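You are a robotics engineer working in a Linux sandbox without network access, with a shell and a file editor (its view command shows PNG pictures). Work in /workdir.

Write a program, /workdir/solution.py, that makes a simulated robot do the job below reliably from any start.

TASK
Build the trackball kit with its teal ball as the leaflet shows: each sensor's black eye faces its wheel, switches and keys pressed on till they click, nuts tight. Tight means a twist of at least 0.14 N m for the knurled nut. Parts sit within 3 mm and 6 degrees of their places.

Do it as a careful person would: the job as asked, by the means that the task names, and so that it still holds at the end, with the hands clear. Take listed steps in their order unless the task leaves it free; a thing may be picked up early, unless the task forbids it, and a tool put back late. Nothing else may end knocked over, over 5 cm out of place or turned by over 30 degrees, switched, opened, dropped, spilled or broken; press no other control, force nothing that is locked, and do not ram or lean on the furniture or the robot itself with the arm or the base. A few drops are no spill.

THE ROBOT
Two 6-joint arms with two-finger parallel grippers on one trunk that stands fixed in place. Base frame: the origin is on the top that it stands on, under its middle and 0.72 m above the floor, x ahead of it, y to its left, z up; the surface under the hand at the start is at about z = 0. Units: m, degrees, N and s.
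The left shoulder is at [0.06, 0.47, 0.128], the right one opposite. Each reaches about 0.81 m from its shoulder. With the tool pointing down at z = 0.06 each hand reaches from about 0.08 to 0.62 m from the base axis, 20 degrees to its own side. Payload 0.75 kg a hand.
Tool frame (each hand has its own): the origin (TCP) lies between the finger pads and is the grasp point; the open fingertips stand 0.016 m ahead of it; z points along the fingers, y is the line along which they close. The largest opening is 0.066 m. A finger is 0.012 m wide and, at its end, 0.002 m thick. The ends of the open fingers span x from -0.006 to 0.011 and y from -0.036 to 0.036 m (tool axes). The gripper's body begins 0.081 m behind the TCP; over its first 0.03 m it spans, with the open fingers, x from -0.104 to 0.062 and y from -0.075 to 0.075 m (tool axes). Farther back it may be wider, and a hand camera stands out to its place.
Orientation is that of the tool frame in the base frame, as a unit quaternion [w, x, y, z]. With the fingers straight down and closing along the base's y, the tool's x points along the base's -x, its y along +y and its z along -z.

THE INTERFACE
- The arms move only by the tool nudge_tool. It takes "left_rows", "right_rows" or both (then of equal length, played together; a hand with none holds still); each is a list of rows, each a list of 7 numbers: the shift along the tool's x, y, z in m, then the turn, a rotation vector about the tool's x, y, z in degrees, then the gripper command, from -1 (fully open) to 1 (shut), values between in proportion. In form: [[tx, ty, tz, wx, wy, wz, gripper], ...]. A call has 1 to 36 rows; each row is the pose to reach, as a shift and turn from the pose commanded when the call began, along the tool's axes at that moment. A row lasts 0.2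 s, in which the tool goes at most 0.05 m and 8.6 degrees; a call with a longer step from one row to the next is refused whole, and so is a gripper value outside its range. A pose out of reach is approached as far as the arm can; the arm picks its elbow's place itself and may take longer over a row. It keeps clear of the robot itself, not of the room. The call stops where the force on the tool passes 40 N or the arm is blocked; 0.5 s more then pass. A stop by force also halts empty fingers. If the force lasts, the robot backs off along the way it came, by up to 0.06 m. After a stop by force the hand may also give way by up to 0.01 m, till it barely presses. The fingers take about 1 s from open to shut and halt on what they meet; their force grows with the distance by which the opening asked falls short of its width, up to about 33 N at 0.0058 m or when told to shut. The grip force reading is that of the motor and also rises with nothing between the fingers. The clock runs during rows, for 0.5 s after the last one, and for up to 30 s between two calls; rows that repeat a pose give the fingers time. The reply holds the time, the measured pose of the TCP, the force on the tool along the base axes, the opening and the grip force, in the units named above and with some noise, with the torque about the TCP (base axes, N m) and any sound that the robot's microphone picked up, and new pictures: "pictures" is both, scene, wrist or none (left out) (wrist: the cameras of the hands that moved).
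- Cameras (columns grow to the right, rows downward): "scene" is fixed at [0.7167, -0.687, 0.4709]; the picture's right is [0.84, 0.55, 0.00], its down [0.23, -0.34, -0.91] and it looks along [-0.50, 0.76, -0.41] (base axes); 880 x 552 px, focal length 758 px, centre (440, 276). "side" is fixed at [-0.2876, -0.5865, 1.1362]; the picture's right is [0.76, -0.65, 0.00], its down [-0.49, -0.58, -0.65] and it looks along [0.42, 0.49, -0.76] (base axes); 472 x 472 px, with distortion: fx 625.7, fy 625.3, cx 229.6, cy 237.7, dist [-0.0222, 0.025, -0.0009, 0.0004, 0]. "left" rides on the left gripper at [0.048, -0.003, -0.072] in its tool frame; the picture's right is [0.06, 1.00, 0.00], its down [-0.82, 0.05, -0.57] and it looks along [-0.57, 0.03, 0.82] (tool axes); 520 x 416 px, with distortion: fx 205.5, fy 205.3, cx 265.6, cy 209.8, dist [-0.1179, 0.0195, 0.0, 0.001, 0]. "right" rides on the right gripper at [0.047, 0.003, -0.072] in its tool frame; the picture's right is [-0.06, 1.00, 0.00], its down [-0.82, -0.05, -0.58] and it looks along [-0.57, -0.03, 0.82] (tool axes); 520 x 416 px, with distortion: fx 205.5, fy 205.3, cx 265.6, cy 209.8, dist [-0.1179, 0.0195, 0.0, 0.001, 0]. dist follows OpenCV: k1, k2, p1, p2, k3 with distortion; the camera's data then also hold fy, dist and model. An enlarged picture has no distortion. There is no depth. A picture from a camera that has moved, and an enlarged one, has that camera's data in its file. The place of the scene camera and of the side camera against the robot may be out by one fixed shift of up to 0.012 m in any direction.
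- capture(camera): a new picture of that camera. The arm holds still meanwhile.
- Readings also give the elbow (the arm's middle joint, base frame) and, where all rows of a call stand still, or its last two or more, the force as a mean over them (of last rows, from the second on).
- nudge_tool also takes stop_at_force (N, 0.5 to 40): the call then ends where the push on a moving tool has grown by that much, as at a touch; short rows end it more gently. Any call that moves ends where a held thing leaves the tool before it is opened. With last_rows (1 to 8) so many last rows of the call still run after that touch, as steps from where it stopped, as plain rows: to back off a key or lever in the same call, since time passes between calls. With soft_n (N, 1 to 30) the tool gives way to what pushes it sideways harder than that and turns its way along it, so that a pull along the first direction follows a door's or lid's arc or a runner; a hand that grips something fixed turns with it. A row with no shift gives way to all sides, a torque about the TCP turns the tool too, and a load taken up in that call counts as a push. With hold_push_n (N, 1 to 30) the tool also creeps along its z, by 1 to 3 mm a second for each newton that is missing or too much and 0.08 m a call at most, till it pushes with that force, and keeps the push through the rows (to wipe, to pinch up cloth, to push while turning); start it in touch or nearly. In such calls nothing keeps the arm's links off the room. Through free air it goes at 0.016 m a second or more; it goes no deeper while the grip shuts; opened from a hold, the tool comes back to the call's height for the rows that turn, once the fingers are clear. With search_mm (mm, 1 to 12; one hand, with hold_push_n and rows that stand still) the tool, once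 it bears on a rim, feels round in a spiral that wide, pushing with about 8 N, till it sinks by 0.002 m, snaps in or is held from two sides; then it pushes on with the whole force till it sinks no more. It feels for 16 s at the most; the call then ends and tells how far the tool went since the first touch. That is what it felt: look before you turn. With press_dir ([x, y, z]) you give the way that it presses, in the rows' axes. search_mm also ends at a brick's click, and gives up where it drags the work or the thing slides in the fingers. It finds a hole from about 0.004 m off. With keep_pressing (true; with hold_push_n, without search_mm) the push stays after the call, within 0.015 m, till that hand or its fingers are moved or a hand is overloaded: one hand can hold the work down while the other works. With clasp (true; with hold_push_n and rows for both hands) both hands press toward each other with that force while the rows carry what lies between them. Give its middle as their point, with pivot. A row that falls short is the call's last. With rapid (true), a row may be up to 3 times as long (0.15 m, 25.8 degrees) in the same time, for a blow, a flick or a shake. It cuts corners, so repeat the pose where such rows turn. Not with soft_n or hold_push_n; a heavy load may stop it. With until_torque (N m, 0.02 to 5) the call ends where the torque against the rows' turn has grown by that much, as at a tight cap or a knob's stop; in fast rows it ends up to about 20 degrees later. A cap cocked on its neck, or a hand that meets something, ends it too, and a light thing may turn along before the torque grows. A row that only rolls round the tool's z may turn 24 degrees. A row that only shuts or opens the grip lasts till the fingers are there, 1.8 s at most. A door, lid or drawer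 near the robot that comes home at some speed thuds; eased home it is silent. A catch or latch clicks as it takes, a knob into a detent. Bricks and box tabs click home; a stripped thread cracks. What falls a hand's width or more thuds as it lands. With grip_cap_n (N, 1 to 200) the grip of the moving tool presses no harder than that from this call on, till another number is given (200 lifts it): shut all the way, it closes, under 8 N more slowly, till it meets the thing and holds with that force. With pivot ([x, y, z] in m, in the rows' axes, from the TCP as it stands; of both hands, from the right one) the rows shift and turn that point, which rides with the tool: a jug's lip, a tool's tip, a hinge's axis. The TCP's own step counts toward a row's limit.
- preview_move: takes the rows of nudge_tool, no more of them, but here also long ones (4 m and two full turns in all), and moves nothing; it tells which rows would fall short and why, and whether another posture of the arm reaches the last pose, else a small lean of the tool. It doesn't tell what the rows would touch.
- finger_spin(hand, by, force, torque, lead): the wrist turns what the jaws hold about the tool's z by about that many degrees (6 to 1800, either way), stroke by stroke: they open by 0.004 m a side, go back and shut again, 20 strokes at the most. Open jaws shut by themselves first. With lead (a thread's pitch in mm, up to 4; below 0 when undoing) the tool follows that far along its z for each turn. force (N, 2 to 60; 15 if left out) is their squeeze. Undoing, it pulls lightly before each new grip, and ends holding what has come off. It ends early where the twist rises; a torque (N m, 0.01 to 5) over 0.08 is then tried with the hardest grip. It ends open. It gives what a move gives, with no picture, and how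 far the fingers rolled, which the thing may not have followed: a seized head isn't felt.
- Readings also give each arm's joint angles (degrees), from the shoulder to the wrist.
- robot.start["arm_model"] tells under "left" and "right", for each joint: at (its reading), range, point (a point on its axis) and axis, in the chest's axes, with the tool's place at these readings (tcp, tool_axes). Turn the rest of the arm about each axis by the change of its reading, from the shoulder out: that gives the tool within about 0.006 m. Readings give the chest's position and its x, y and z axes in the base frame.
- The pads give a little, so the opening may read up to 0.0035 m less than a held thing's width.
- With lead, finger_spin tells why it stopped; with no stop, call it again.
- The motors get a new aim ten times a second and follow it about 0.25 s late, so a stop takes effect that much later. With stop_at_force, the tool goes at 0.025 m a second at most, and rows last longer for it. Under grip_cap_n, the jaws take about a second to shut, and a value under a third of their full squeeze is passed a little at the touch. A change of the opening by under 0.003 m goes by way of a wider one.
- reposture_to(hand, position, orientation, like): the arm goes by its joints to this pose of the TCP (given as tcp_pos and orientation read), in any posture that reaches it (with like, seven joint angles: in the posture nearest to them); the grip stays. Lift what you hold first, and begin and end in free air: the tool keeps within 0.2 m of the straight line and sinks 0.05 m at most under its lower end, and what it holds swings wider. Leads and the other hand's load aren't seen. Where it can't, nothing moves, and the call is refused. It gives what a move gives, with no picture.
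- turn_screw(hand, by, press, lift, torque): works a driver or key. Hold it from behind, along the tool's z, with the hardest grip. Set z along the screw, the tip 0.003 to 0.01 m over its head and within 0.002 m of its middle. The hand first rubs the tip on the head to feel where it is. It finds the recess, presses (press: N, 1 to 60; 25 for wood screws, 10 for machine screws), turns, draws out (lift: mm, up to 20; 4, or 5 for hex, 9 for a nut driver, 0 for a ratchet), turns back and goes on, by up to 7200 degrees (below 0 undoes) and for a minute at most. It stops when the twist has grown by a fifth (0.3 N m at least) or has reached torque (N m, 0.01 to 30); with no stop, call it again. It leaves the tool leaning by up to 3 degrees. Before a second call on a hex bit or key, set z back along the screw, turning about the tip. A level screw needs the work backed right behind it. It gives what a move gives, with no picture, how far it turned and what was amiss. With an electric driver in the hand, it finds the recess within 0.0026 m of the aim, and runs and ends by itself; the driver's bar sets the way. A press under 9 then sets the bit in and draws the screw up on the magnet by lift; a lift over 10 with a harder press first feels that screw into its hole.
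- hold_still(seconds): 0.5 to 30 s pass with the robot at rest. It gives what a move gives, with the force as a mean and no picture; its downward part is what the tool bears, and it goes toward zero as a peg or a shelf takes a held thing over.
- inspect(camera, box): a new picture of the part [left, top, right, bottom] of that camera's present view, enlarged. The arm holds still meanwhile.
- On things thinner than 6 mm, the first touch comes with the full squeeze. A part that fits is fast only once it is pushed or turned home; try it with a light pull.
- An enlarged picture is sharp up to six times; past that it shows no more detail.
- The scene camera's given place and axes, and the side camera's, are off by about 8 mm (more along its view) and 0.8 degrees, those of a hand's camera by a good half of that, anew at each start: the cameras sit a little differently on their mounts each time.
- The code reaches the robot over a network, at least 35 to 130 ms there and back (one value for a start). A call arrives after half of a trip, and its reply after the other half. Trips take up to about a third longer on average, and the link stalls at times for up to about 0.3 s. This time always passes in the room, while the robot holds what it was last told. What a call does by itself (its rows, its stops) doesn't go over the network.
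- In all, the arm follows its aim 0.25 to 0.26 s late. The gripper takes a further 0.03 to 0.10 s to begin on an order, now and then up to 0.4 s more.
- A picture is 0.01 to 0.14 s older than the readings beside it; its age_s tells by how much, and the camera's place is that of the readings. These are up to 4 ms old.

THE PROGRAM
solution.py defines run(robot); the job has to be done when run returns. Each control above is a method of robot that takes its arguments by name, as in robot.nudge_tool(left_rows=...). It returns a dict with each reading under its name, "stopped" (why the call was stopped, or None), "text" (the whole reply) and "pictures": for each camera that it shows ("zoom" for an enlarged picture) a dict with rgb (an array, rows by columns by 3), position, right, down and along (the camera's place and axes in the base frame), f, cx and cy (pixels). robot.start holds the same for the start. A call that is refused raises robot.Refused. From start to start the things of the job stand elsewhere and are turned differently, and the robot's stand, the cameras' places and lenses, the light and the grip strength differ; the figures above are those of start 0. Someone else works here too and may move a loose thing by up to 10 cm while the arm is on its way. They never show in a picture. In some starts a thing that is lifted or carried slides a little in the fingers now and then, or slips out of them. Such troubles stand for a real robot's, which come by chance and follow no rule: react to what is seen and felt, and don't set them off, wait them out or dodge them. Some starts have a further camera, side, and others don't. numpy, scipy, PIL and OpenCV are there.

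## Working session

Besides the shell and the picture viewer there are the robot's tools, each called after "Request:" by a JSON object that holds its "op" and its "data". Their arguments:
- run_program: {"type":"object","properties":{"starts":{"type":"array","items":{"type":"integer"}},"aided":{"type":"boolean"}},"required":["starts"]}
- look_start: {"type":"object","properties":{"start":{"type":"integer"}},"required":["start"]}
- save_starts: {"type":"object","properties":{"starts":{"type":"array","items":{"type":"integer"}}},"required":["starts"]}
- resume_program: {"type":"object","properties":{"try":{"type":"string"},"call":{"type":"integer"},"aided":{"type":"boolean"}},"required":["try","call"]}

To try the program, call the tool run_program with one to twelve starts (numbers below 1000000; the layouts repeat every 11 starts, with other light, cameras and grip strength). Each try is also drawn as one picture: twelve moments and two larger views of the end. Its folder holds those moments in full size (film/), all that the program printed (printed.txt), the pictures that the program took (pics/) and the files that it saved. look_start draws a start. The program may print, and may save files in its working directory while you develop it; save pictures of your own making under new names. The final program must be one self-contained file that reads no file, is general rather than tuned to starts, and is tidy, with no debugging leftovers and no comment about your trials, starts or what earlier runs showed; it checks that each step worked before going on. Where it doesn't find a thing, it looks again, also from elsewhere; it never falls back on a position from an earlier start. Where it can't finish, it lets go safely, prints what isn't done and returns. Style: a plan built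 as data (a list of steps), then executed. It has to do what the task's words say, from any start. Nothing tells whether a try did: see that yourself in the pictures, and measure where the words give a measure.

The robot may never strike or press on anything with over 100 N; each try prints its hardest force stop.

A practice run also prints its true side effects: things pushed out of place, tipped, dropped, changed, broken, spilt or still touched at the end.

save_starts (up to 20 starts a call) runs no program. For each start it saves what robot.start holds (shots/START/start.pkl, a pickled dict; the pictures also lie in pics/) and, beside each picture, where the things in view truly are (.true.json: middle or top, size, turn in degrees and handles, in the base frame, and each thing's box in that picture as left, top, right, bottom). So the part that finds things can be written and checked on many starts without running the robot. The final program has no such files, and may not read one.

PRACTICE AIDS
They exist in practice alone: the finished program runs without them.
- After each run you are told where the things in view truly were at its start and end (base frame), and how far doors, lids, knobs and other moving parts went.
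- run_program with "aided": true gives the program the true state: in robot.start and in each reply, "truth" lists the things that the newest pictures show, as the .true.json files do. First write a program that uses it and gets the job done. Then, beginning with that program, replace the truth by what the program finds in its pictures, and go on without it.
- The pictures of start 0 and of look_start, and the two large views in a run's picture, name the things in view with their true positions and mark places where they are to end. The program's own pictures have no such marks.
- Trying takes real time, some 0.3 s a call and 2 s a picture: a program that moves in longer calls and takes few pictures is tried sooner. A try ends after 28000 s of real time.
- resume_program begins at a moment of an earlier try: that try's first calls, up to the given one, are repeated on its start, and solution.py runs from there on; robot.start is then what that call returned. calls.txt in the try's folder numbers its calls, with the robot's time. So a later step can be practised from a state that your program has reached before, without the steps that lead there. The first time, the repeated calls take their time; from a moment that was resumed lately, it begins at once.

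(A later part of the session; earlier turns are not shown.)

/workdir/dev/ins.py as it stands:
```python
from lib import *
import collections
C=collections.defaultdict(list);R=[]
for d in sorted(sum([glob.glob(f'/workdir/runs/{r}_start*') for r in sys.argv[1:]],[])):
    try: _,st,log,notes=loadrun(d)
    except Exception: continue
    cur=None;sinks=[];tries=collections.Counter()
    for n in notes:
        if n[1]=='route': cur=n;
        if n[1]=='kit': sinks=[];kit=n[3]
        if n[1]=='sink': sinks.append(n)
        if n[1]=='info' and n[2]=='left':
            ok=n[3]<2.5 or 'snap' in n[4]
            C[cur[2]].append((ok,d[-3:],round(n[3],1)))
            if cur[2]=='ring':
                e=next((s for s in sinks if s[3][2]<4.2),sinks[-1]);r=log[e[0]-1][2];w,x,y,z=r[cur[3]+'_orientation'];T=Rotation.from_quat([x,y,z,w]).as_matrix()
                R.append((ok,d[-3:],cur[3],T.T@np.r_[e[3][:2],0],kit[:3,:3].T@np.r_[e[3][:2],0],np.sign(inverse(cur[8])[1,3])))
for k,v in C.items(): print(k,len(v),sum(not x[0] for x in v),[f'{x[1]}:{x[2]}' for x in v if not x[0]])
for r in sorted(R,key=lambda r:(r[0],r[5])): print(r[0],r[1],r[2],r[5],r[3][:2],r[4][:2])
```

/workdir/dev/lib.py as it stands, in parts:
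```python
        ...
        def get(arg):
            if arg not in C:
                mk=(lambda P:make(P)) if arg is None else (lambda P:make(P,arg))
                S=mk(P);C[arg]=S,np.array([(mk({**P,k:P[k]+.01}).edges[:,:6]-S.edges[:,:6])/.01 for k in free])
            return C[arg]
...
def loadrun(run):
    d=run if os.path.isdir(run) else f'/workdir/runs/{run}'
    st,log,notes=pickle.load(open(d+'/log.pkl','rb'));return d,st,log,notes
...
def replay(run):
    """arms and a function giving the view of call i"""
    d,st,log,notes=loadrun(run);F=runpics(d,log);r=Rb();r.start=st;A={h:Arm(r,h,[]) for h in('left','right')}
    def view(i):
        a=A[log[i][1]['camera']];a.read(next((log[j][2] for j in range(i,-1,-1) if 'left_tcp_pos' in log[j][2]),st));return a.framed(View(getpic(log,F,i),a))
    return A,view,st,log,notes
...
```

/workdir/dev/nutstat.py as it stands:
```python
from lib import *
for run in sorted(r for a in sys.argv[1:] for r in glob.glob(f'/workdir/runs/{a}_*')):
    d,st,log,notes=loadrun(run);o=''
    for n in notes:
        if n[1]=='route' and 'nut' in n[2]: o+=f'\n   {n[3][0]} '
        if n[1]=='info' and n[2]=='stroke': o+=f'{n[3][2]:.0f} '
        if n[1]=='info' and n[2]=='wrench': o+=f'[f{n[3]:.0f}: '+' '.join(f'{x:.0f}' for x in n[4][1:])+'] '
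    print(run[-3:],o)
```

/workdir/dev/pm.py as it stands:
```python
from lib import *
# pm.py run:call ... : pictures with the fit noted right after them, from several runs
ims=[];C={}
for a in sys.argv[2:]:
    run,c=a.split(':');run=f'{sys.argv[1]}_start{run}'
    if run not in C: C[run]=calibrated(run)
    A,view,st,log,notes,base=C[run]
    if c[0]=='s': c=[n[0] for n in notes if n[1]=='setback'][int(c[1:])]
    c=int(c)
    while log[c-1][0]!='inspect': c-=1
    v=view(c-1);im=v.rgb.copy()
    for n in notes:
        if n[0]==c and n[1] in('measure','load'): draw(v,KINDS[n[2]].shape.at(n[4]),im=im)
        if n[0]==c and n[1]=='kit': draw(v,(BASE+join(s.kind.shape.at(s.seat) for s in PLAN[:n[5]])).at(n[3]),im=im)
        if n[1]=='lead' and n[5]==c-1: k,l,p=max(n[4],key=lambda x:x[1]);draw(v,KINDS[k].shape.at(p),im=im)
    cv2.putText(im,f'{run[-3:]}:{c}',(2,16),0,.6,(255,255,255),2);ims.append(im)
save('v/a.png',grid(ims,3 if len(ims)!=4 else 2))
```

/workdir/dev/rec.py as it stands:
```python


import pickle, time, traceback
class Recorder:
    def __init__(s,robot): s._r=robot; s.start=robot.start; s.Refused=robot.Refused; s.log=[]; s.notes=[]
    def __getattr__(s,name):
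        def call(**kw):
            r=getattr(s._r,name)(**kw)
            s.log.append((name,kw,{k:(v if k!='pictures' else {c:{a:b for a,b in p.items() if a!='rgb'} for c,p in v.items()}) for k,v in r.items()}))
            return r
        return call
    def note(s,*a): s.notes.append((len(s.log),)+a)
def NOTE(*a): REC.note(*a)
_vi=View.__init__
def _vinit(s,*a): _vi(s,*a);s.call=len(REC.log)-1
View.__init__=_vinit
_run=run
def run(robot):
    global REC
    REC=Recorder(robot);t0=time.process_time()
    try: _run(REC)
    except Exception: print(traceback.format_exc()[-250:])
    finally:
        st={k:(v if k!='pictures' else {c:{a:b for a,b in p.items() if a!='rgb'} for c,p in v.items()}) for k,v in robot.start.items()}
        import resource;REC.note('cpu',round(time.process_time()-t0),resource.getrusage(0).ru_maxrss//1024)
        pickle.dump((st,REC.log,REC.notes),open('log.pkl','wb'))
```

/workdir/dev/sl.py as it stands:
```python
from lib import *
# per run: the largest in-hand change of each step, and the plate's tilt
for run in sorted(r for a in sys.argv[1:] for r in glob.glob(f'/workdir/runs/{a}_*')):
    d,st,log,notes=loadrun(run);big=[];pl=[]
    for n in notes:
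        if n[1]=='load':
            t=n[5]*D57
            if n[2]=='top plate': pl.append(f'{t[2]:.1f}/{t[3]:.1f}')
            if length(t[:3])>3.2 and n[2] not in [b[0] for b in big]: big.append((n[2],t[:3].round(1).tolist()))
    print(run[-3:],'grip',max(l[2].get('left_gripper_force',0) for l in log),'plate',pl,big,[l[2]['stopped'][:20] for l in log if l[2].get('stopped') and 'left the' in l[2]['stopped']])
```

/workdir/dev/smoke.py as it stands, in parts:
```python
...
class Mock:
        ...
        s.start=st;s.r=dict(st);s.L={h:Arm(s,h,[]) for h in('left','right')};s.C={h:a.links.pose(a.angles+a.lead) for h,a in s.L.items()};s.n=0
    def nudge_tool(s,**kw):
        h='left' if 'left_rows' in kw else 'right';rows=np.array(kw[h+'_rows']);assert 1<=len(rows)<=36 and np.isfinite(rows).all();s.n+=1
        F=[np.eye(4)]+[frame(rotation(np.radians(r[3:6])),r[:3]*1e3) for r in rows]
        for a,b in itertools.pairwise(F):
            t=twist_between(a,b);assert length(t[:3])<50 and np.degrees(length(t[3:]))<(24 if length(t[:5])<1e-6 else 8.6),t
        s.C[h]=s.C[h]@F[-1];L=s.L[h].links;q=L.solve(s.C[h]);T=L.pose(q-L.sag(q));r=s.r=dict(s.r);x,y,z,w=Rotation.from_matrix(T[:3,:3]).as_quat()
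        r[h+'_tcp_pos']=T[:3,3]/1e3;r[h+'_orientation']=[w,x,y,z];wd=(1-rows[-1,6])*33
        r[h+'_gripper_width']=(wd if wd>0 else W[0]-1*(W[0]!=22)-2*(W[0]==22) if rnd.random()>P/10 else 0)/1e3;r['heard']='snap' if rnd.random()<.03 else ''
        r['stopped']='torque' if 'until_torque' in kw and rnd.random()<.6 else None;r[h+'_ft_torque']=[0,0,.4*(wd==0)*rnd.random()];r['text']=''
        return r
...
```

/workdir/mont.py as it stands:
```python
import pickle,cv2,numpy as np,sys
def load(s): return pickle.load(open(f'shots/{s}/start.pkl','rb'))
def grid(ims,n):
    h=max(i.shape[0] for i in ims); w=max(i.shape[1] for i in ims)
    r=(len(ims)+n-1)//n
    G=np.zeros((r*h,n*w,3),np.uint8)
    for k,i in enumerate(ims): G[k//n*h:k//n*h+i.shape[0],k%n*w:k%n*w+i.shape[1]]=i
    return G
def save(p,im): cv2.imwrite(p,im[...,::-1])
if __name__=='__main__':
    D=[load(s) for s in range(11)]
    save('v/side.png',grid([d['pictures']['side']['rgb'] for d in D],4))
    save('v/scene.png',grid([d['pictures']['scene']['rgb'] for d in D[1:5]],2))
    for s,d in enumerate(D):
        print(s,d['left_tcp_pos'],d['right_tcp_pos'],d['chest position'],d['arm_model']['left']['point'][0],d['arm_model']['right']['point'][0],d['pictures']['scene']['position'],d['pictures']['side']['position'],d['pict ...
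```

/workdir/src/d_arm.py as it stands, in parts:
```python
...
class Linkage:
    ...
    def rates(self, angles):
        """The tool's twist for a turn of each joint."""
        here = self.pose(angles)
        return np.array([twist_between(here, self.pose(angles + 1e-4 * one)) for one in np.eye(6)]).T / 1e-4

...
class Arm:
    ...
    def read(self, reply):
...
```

```bash
cd /workdir/dev; python3 lg.py 034_start286 "nut" route,measure,grasp,shut,load,sink,setback,seated | cut -c1-1500; python3 lg.py 034_start287 "sensor,plate" route,seated,load; python3 nutstat.py 034; python3 ins.py 034 | head -15; python3 ld.py 034; python3 sl.py 034
```

```text
== first nut left c2 w22 g7.0 7.0  @676; meas 0.70 z1.3 [1.0 0.2 1.2 0.1 0.1 -0.0] @679; meas 0.65 z1.0 [-0.6 -0.0 -0.3 -0.1 0.1 0.0] @681; meas 0.65 z1.3 [-0.3 -0.2 0.3 -0.0 0.2 -0.0] @685; grasp [0.3 0.4 -1.0 -0.2 0.4 -0.0]; shut 20.4; SETBACK the nut slipped out of the fingers @690; 
== first nut left c2 w22 g7.0 7.0  @703; meas 0.68 z1.3 [0.2 -0.3 1.2 0.0 0.2 0.0] @706; meas 0.64 z1.1 [0.1 0.0 -0.2 -0.1 0.1 -0.0] @708; meas 0.64 z1.2 [0.1 -0.1 0.1 -0.0 -0.1 -0.0] @713; grasp [0.3 -0.1 -0.9 0.1 -0.1 -0.1]; shut 20.6; load 0.75 [0.4 0.1 -1.0 -0.0 0.0 -0.3] @721; load 0.75 [0.5 0.1 -1.0 0.0 0.3 -0.3] @727; sink p0(-0.4 0.4 14.3); p0(-0.3 -0.5 11.9); p0(-0.5 0.4 9.0); p0(0.1 -0.2 7.0); p0(-0.1 -0.1 4.3); p0(-0.6 0.0 1.1); p2(-0.4 -0.2 1.0); p4(-0.5 -0.2 1.0); p6(-0.3 -0.1 1.0); load 0.78 [0.6 -0.1 -1.1 0.1 1.4 -4.6] @738; meas 0.61 z62.4 [-0.2 -0.6 0.8 0.8 -0.3 4.0] @744; SEATED [0.6 -0.2 0.8 0.3 0.8 4.0]; meas 0.47 z62.6 [0.2 0.0 0.3 0.0 0.0 4.0] @752; meas 0.55 z62.8 [-0.2 0.5 0.2 -0.2 0.0 0.4] @759; meas 0.55 z62.3 [0.1 -0.1 -0.5 -0.1 -0.0 -3.7] @768; meas 0.54 z61.7 [-0.0 0.2 -0.6 -0.0 -0.1 -17.9] @777; meas 0.54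 z61.1 [-0.4 0.2 -0.6 -0.0 0.0 10.5] @786; meas 0.54 z60.5 [-0.2 0.1 -0.6 0.0 -0.1 -10.8] @795; meas 0.54 z60.0 [-0.1 0.4 -0.5 -0.0 -0.1 -3.7] @804; meas 0.54 z59.2 [-0.4 0.3 -0.8 0.0 0.1 3.9] @813; meas 0.54 z58.6 [-0.2 -0.1 -0.6 -0.2 -0.0 2.7] @822; meas 0.54 z58.1 [0.0 0.2 -0.4 0.1 0.0 11.5] @831; meas 0.63 z57.8 [-0.8 0.2 0.2 0.1 -0.0 -3.9] @848; SEATED [-0.2 -0.8 0.2 0.0 0.1 -3.9]; 
== second nut left c7 w22 g7.0 7.0  @848; meas 0.56 z-0.8 [0.0 0.8 -0.9 1.2 0.1 0.4] @852; meas 0.55 z-1.2 [0.3 -0.3 -0.4 -0.1 -0.2 -0.0] @854; meas 0.52 z-0.8 [-0.0 0.1 0.4 0.1 0.0 -0.0] @859; grasp [0.6 0.2 -0.5 0.4 -0.1 -0.2]; shut 20.6; load 0.75 [0.0 -0.1 -0.1 0.7 -0.7 -0.6] @866; load 0.75 [0.1 -0.1 -0.0 0.6 -0.5 -0.6] @872; sink p2(-0.7 0.1 14.1); p0(-0.4 1.3 8.7); p0(-0.8 0.0 7.5); p0(-1.2 0.2 1.5); p0(-1.3 -0.5 0.4); p2(-1.4 -0.5 0.4); p4(-1.4 -0.4 0.4); p6(-1.3 -0.5 0.4); load 0.77 [0.2 0.1 0.1 -0.2 0.7 -2.7] @882; meas 0.66 z62.7 [-1.1 -1.1 -0.1 1.2 -0.4 3.4] @888; SEATED [1.1 -1.1 -0.1 0.5 1.2 3.4]; meas 0.47 z62.8 [-0.9 -0.3 0.5 -0.0 -0.3 3.3] @896; meas 0.55 z63.0 [-0.0 0.7 0.2 -0.1 0.3 0.3] @903; meas 0.54 z62.4 [-0.5 -0.0 -0.6 -0.1 0.2 -8.5] @912; meas 0.56 z61.9 [0.0 0.6 -0.5 0.0 -0.0 2.9] @921; meas 0.57 z61.3 [-0.4 0.0 -0.6 -0.1 0.1 8.1] @930; meas 0.56 z60.7 [0.2 0.0 -0.6 0.1 -0.1 10.9] @939; meas 0.57 z60.3 [0.0 -0.3 -0.4 -0.1 -0.0 -1.2] @948; meas 0.56 z59.7 [-0.2 0.2 -0.5 0.0 -0.0 5.2] @957; meas 0.56 z59.3 [0.1 0.2 -0.4 0.2 0.1 9.3] @966; meas 0.55 z58.6 [0.0 -0.3 -0.8 -0.2 -0.0 11.5] @975; meas 0.56 z57.9 [0.1 -0.1 -0.6 0.1 -0.0 -13.2] @995; meas 0.66 z58.0 [-0.6 -0.7 -0.6 -0.0 -0.0 3.9] @1009; SEATED [0.7 -0.7 -0.6 0.1 -0.0 3.9]; 

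== first sensor right c4 w15 g7.0 4.5  @219; load 0.71 [0.0 -0.3 1.5 -0.0 1.0 0.0] @237; load 0.70 [0.6 -0.2 0.3 0.0 0.8 -0.0] @245; load 0.63 [0.9 -0.5 0.2 0.7 1.3 0.2] @261; SEATED [0.3 0.4 0.8 0.8 -0.8 0.1]; 
== second sensor left c56 w18 g7.0 7.0 RELAY 379.0 206.0 @458; load 0.74 [-0.9 0.1 0.9 0.6 0.3 0.2] @474; 
== second sensor left c33 w18 g7.0 7.0  @484; load 0.76 [1.7 -0.1 0.0 0.3 0.8 -0.0] @503; load 0.76 [1.6 -0.1 0.1 0.5 0.7 0.1] @508; load 0.76 [1.5 -0.3 0.0 1.0 0.3 0.4] @523; SEATED [-0.3 -0.1 0.0 -0.3 0.2 -0.0]; 
== top plate left c4 w20.6 g7.0 7.0  @879; load 0.84 [-0.1 -0.0 -0.1 -0.1 0.2 -0.3] @897; load 0.84 [-0.2 0.0 -0.1 -0.1 0.1 -0.3] @903; load 0.79 [-0.2 0.2 -1.4 -1.7 0.0 -0.3] @919; SEATED [0.8 -0.3 -1.0 -0.7 0.9 -0.1]; 
286 
   l 
   l 22 20 19 18 18 19 20 20 19 [f12: 13 19 18 23 34] 
   l 17 19 17 23 20 21 20 17 22 [f11: 12 17 19 19 22 26 18 26 24 23 21] 19 [f11: 24 37] 
287 
   l 19 19 19 18 20 19 19 21 19 [f8: 13 13 19 27] 
   l 
   r 18 16 19 20 18 19 20 17 20 [f8: 12 18 17 20 18 23 27] 
288 
   l 16 19 20 19 20 20 19 17 17 [f10: 20 23 21 22 20 23 21] 19 [f10: 26 24 24 20 19 24] 
   l 
   r 19 20 20 19 19 18 19 19 18 [f13: 4 13 22 21 24 24 19 26 17] 17 [f13: 16 23 24 17 20 15 11] 
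289 
   l 18 19 20 18 19 20 19 20 20 [f9: 14 20 19 22 21 25 29] 
   r 20 18 19 19 19 19 20 19 18 [f12: 10 17 20 28] 
290 
   l 18 20 20 19 19 18 19 20 18 [f10: 18 19 18 18 13 16 16] 17 [f10: 14 15 17 19 2 24] 
   l 18 20 20 19 19 18 20 19 17 [f11: 13 15 17 13 16 12 15 2] 17 [f11: ] 18 [f11: 14 12 6 5 2 2 -3 -6 -9 3 8] 17 [f11: 7 6 5 6 7 7 5 9 10 6 9] 18 [f11: 18 19 9 7 19] 19 [f11: 21 22 19 14 10] 19 [f11: 23 22 17 11 15 12 10 7 6 8 8] 
291 
   l 16 18 18 19 19 18 20 20 20 [f11: 17 32] 
   l 
   r 19 20 18 19 20 18 19 19 19 [f10: 14 18 20 20 23 25 26 24 26] 18 [f10: 17 20 15 6 2 3 -4 9 22 25 32] 
292 
   l 16 18 20 21 20 16 19 19 19 [f10: 18 14 16 19 12 9 12] 18 [f10: -3] 18 [f10: 18 21 16 17 10 21] 16 [f10: 22 16 15 13 13 10 6 3] 
   l 17 18 19 18 19 19 19 19 21 [f10: 9 12 17 13 12 9 11 -5] 19 [f10: 10 14 17 13 8 4 15] 19 [f10: 14 13 9 14 9 14] 19 [f10: 18 18 11 17 11 13] 18 [f10: 15 16 13 16 15] 18 [f10: 17 18 18 12 12 16] 20 [f10: 19 15 10 16 15 12 11] 16 [f10: 29] 
293 
   l 19 19 18 18 18 18 18 20 21 [f11: 14 17 17 21 20 31] 
   l 
   r 15 18 18 19 21 18 18 20 18 [f9: 9 15 20 23 20 27] 
294 
   l 19 20 19 19 18 18 19 20 18 [f9: 19 20 20 24 26 37] 
   l 
   r 19 19 19 17 19 19 19 20 19 [f11: 2 18 17 8 12 12 5 5 -11 -5 4] 19 [f11: 1 11 23 26 31] 
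295 
   l 15 21 21 18 16 22 17 18 21 [f8: 10 16 15 14 21 16 24 25 20 7] 16 [f8: 10 13 16 11 10 16 17 11 11 15 9] 20 [f8: ] 16 [f8: 24 24 18 18 13 6 6 4 3 -4] 
   l 
   l 18 21 19 17 18 19 19 18 19 [f10: 21 17 20 19 26 23 20 23 23] 16 [f10: 24 24 20 14 16] 
296 
   l 20 18 16 20 19 19 18 19 19 [f13: 13 19 28] 
   r 
   r 18 20 20 18 18 19 19 19 19 [f11: 22 19 23 25 22 18 23 17 16 10 6] 17 [f11: 4 8 4 5 8 4 6 10 12 6 11] 18 [f11: 27] 
first sensor 11 0 []
second sensor 11 0 []
first roller 11 0 []
second roller 12 1 ['295:7.5']
idler 12 1 ['296:2.9']
switch board 11 0 []
red switch 11 0 []
yellow switch 11 0 []
red key 12 1 ['295:4.6']
yellow key 11 0 []
top plate 12 1 ['286:20.4']
first nut 11 0 []
second nut 13 2 ['292:8.9', '292:8.8']
ring 13 2 ['288:3.4', '294:2.9']
wrist rest 13 2 ['288:11.9', '288:9.6']
286 calls 182 leads 68 n 17 MISS [] FALSE []
287 calls 219 leads 89 n 16 MISS [('sensor', array([485., 217.,  15.]))] FALSE []
    near sensor [501. 226.  12.] 31 [('yellow switch', 0.04), ('yellow key', 0.03), ('top plate', np.float64(0.76))] call 160
    near sensor [498. 228.  12.] 33 [('ring', 0.0)] call 161
    near sensor [497. 216.  12.] 11 [('sensor', 0.28)] call 157
    near sensor [500. 223.  12.] 5 [('yellow switch', 0.02)] call 158
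    near sensor [442. 241.  12.] 6 [('sensor', 0.02), ('nut', np.float64(0.25))] call 194
    near sensor [493. 221.  12.] 17 [('sensor', 0.27), ('nut', np.float64(0.06))] call 188
    near sensor [442. 241.  12.] 7 [('sensor', 0.03)] call 217
    near sensor [493. 221.  12.] 17 [('sensor', 0.28)] call 216
288 calls 196 leads 79 n 17 MISS [] FALSE []
289 calls 194 leads 79 n 17 MISS [] FALSE []
290 calls 189 leads 72 n 17 MISS [] FALSE []
291 calls 189 leads 73 n 17 MISS [] FALSE []
292 calls 177 leads 65 n 17 MISS [] FALSE []
293 calls 186 leads 70 n 17 MISS [] FALSE []
294 calls 187 leads 70 n 17 MISS [] FALSE []
295 calls 182 leads 68 n 17 MISS [] FALSE []
296 calls 167 leads 58 n 17 MISS [] FALSE []
base true [(np.float64(0.59), '287:39'), (np.float64(0.61), '293:40'), (np.float64(0.64), '290:40')] false [(np.float64(0.1), '295:44'), (np.float64(0.05), '289:42'), (np.float64(0.05), '286:44'), (np.float64(0.04), '296:44')]
rack true [(np.float64(0.13), '290:76'), (np.float64(0.17), '287:76'), (np.float64(0.17), '288:74')] false [(np.float64(0.02), '292:73'), (np.float64(0.02), '291:73'), (np.float64(0.02), '288:71'), (np.float64(0.02), '287:73')]
top plate true [(np.float64(0.7), '289:154'), (np.float64(0.72), '296:136'), (np.float64(0.74), '290:154')] false [(np.float64(0.06), '291:124'), (np.float64(0.02), '288:131'), (np.float64(0.0), '286:112')]
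wrist rest true [(np.float64(0.6), '296:96'), (np.float64(0.64), '289:87'), (np.float64(0.68), '292:107')] false [(np.float64(0.27), '291:161'), (np.float64(0.25), '287:142'), (np.float64(0.23), '296:141'), (np.float64(0.17), '296:139')]
switch board true [(np.float64(0.65), '293:124'), (np.float64(0.69), '287:118'), (np.float64(0.7), '288:133')] false [(np.float64(0.06), '296:129'), (np.float64(0.03), '288:89'), (np.float64(0.02), '296:88'), (np.float64(0.02), '295:94')]
ring true [(np.float64(0.65), '296:147'), (np.float64(0.66), '296:145'), (np.float64(0.73), '293:168')] false [(np.float64(0.02), '296:117'), (np.float64(0.02), '294:125'), (np.float64(0.02), '294:104'), (np.float64(0.02), '291:132')]
teal ball true [(0.68, '287:115'), (0.69, '288:103'), (0.69, '290:101')] false [(0.08, '291:88'), (0.08, '288:88'), (0.07, '296:87'), (0.02, '287:106')]
yellow key true [(0.75, '292:132'), (0.84, '287:102'), (0.85, '290:110')] false [(0.16, '287:95'), (0.02, '288:160'), (0.02, '286:99'), (0.01, '296:90')]
red key true [(0.79, '287:136'), (0.79, '294:93'), (0.8, '292:147')] false [(0.0, '289:149'), (0.0, '289:109')]
red switch true [(0.55, '295:127'), (0.71, '292:130'), (0.72, '291:134')] false [(0.15, '295:133'), (0.15, '293:144'), (0.15, '286:135'), (0.14, '294:126')]
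yellow switch true [(0.64, '294:134'), (0.66, '295:140'), (0.67, '290:127')] false [(0.16, '295:105'), (0.15, '286:114'), (0.14, '294:100'), (0.14, '291:97')]
sensor true [(0.27, '287:188'), (0.28, '287:157'), (0.28, '287:216')] false [(0.15, '288:118'), (0.15, '287:206'), (0.14, '286:122'), (0.13, '294:99')]
nut true [(np.float64(0.45), '288:181'), (np.float64(0.46), '290:185'), (np.float64(0.46), '291:187')] false [(np.float64(0.32), '289:183'), (np.float64(0.32), '287:187'), (np.float64(0.31), '289:181'), (np.float64(0.31), '286:181')]
286 grip 33.9 plate ['-1.3/-0.9', '-1.3/-0.8', '-4.2/-4.3', '-4.2/-4.3', '-4.9/-5.2'] [('top plate', [-0.3, 0.6, -4.2])] ['stopped in row 1 (le']
287 grip 34.0 plate ['-0.1/-0.1', '-0.1/-0.1', '-1.4/-1.7'] [('ring', [-1.0, 1.4, 6.2])] []
288 grip 24.8 plate ['-1.2/-1.5', '-1.2/-1.5', '-2.2/-2.8'] [('wrist rest', [-0.6, -0.3, -3.5])] []
289 grip 33.8 plate ['-0.5/-0.8', '-0.6/-0.7', '-2.7/-3.7'] [('nut', [-2.8, -0.1, -2.9])] []
290 grip 21.9 plate ['-1.1/-1.1', '-1.3/-0.9', '-1.7/-1.4'] [] []
291 grip 33.9 plate ['-0.6/-0.4', '-0.7/-0.5', '-1.0/-1.5'] [('red key', [2.0, -0.1, -2.6]), ('nut', [-3.2, -0.1, -2.0])] []
292 grip 22.8 plate ['-1.0/0.7', '-1.1/0.6', '-2.8/3.0'] [] []
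293 grip 33.9 plate ['-1.9/-0.6', '-1.9/-0.6', '-3.7/-3.2'] [('top plate', [-0.0, 0.3, -3.7])] []
294 grip 33.8 plate ['-1.2/-1.3', '-1.2/-1.3', '-2.6/-3.3'] [] []
295 grip 25.0 plate ['-1.4/0.4', '-1.4/0.2', '-4.5/4.2'] [('top plate', [0.4, -0.4, -4.5])] []
296 grip 29.8 plate ['-0.1/-0.5', '-0.2/-0.5', '-1.2/-2.4'] [('nut', [-3.2, 0.1, 1.8]), ('ring', [0.4, -1.1, 4.5])] []
```

View /workdir/runs/034_start287/film.png

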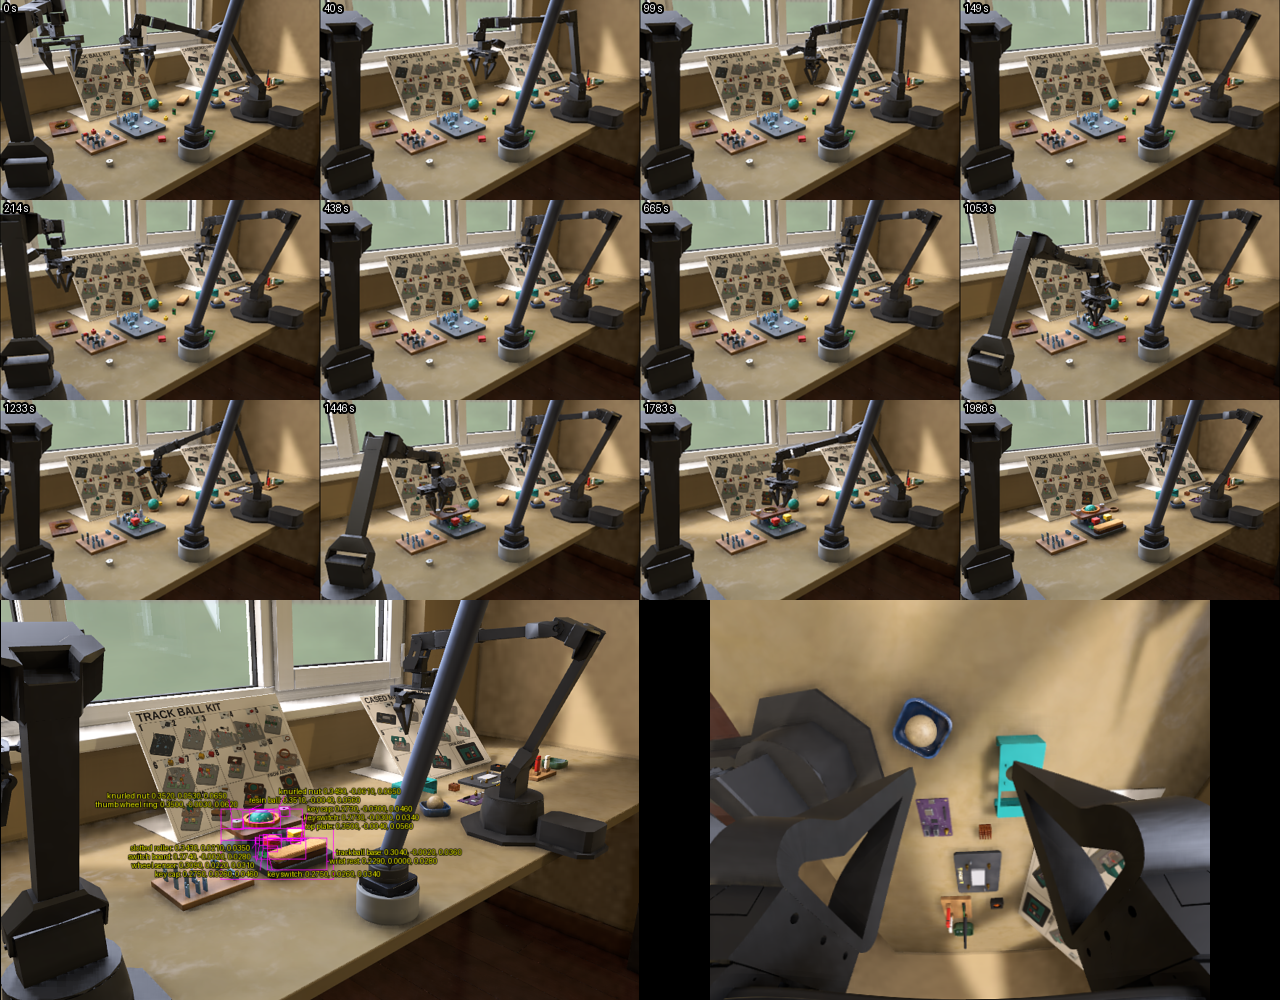

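```bash
cd /workdir/dev; python3 lg.py 034_start287 "idler" kit,seated,measure; python3 - <<'E'
from lib import *
d,st,log,notes=loadrun('034_start287');c=[n[0] for n in notes if n[1]=='seated']
os.system(f'python3 pm.py 034 287:{c[4]-1} 287:{c[10]-1} 287:{c[15]-1}')
E
cat > fr.py <<'E'
from lib import *
R={1:[],2:[],4:[]}
for d in sorted(glob.glob('/workdir/runs/03[04]_start*')):
    A,view,st,log,notes=replay(d)
    for h,a in A.items():
        a.read(st);rows=[]
        for l in log:
            if l[0]!='nudge_tool': continue
            q0=a.angles;a.read(l[2]);r=l[1].get(h+'_rows')
            if r and len(r)==1 and r[0][6]<.9 and abs(l[2][h+'_force'][2])<7:
                J=a.links.rates(a.angles);tau=J.T@np.r_[np.array(l[2][h+'_force'])/1e3,l[2][h+'_ft_torque']]
                rows.append((np.degrees(a.angles-q0),tau,abs(J[2])))
        rows=np.array(rows)
        for j in R:
            s=rows[abs(rows[:,0,j])>.25]
            if len(s)>12:
                f=-s[:,1,j]*np.sign(s[:,0,j]);R[j]+=list(zip(s[:,2,j],f/np.median(f),f))
for j,v in R.items():
    v=np.array(v);e=np.percentile(v[:,0],[0,15,35,65,85,100]);print(j,len(v),[(round(np.median(v[m,0])),round(float(np.median(v[m,1])),2),round(float(np.median(v[m,2])),2)) for a,b in zip(e,e[1:]) if (m:=(v[:,0]>=a)&(v[:,0]<=b)).any()])
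E
python3 fr.py
```

```text
meas 0.63 z29.9 [0.7 -1.2 1.4 0.5 0.1 -0.2] @612; meas 0.67 z30.5 [-0.4 0.5 0.7 0.5 0.0 0.0] @614; meas 0.64 z30.8 [0.6 -0.3 0.2 0.0 -0.1 -0.0] @618; kit 0.59 [0.5 -0.3 0.6 0.1 0.3 -0.0]; kit 0.60 [-0.4 -0.1 0.2 -0.1 0.1 -0.0]; kit 0.58 [-0.1 -0.1 -0.2 0.0 -0.0 0.1]; meas 0.61 z34.9 [-0.6 0.3 -0.3 1.4 -1.3 -0.0] @648; SEATED [-0.3 -0.6 -0.3 1.3 1.4 -0.0]; 
1 1317 [(229, 0.73, 0.73), (289, 0.94, 0.94), (355, 1.02, 1.14), (427, 1.2, 1.29), (501, 1.24, 1.42)]
2 1108 [(219, 0.94, 1.1), (241, 0.97, 1.11), (256, 0.98, 1.09), (291, 1.07, 1.3), (304, 1.24, 1.51)]
4 2205 [(1, 1.08, -0.15), (2, 1.0, -0.15), (5, 1.0, -0.17), (8, 1.01, -0.18), (46, 0.84, -0.11)]
```

View /workdir/dev/v/a.png

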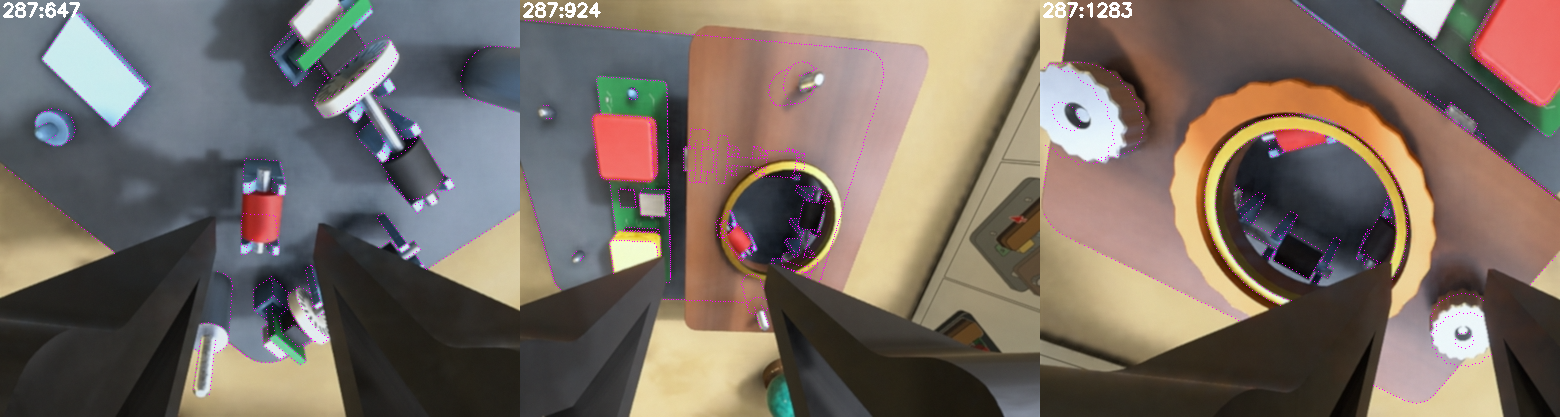

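```bash
cd /workdir; ls; ls dev dev/src 2>/dev/null; cat dev/final.sh dev/mk.sh; wc -l solution.py
```

```text
dev
mont.py
old
pics
runs
shots
solution.py
src
start0
truths.py
v
dev:
a2.py
a3.py
b1.py
ba0.py
base.pkl
bias.py
bias2.py
bias3.py
bias4.py
cal0.py
cal1.pkl
cal1.py
cal2.pkl
cal2.py
cl.py
clutter.png
cm.py
col.py
col2.py
e1.py
e10.py
e11.py
e12.py
e2.py
e3.py
e4.py
e5.py
e6.py
e7.py
e8.py
e9.py
ed.py
exp0.py
eye.py
final.sh
fitbase.py
fitfingers.py
fitparts.py
fk.py
fl.py
fr.py
g1.py
g2.py
g3.py
ins.py
kin.py
ld.py
lens.py
lg.py
lib.py
m5.py
mem.log
mem.sh
mk.sh
nuts.py
nutstat.py
p23.py
pa.pkl
pa.py
pb.py
pk.py
pl.py
pm.py
pv.py
pvw.py
r1.py
r2.py
rec.py
res.py
rg.py
rk.py
rp.py
sc.pkl
sc.py
sc2.py
sl.py
smoke.py
sp.py
sr.py
ss.py
ss2.py
st.py
sv.py
sv2.py
t1.py
t2.py
t3.py
t4.py
t5.py
t6.py
t7.py
t8.py
tones.pkl
v
why.py
zs.py
cd /workdir; cat src/*.py | grep -v '^ *NOTE(' > solution.py; python solution.py; wc solution.py; date
cd /workdir; cat src/*.py "$@" dev/rec.py > solution.py; python solution.py; date
1911 solution.py
```

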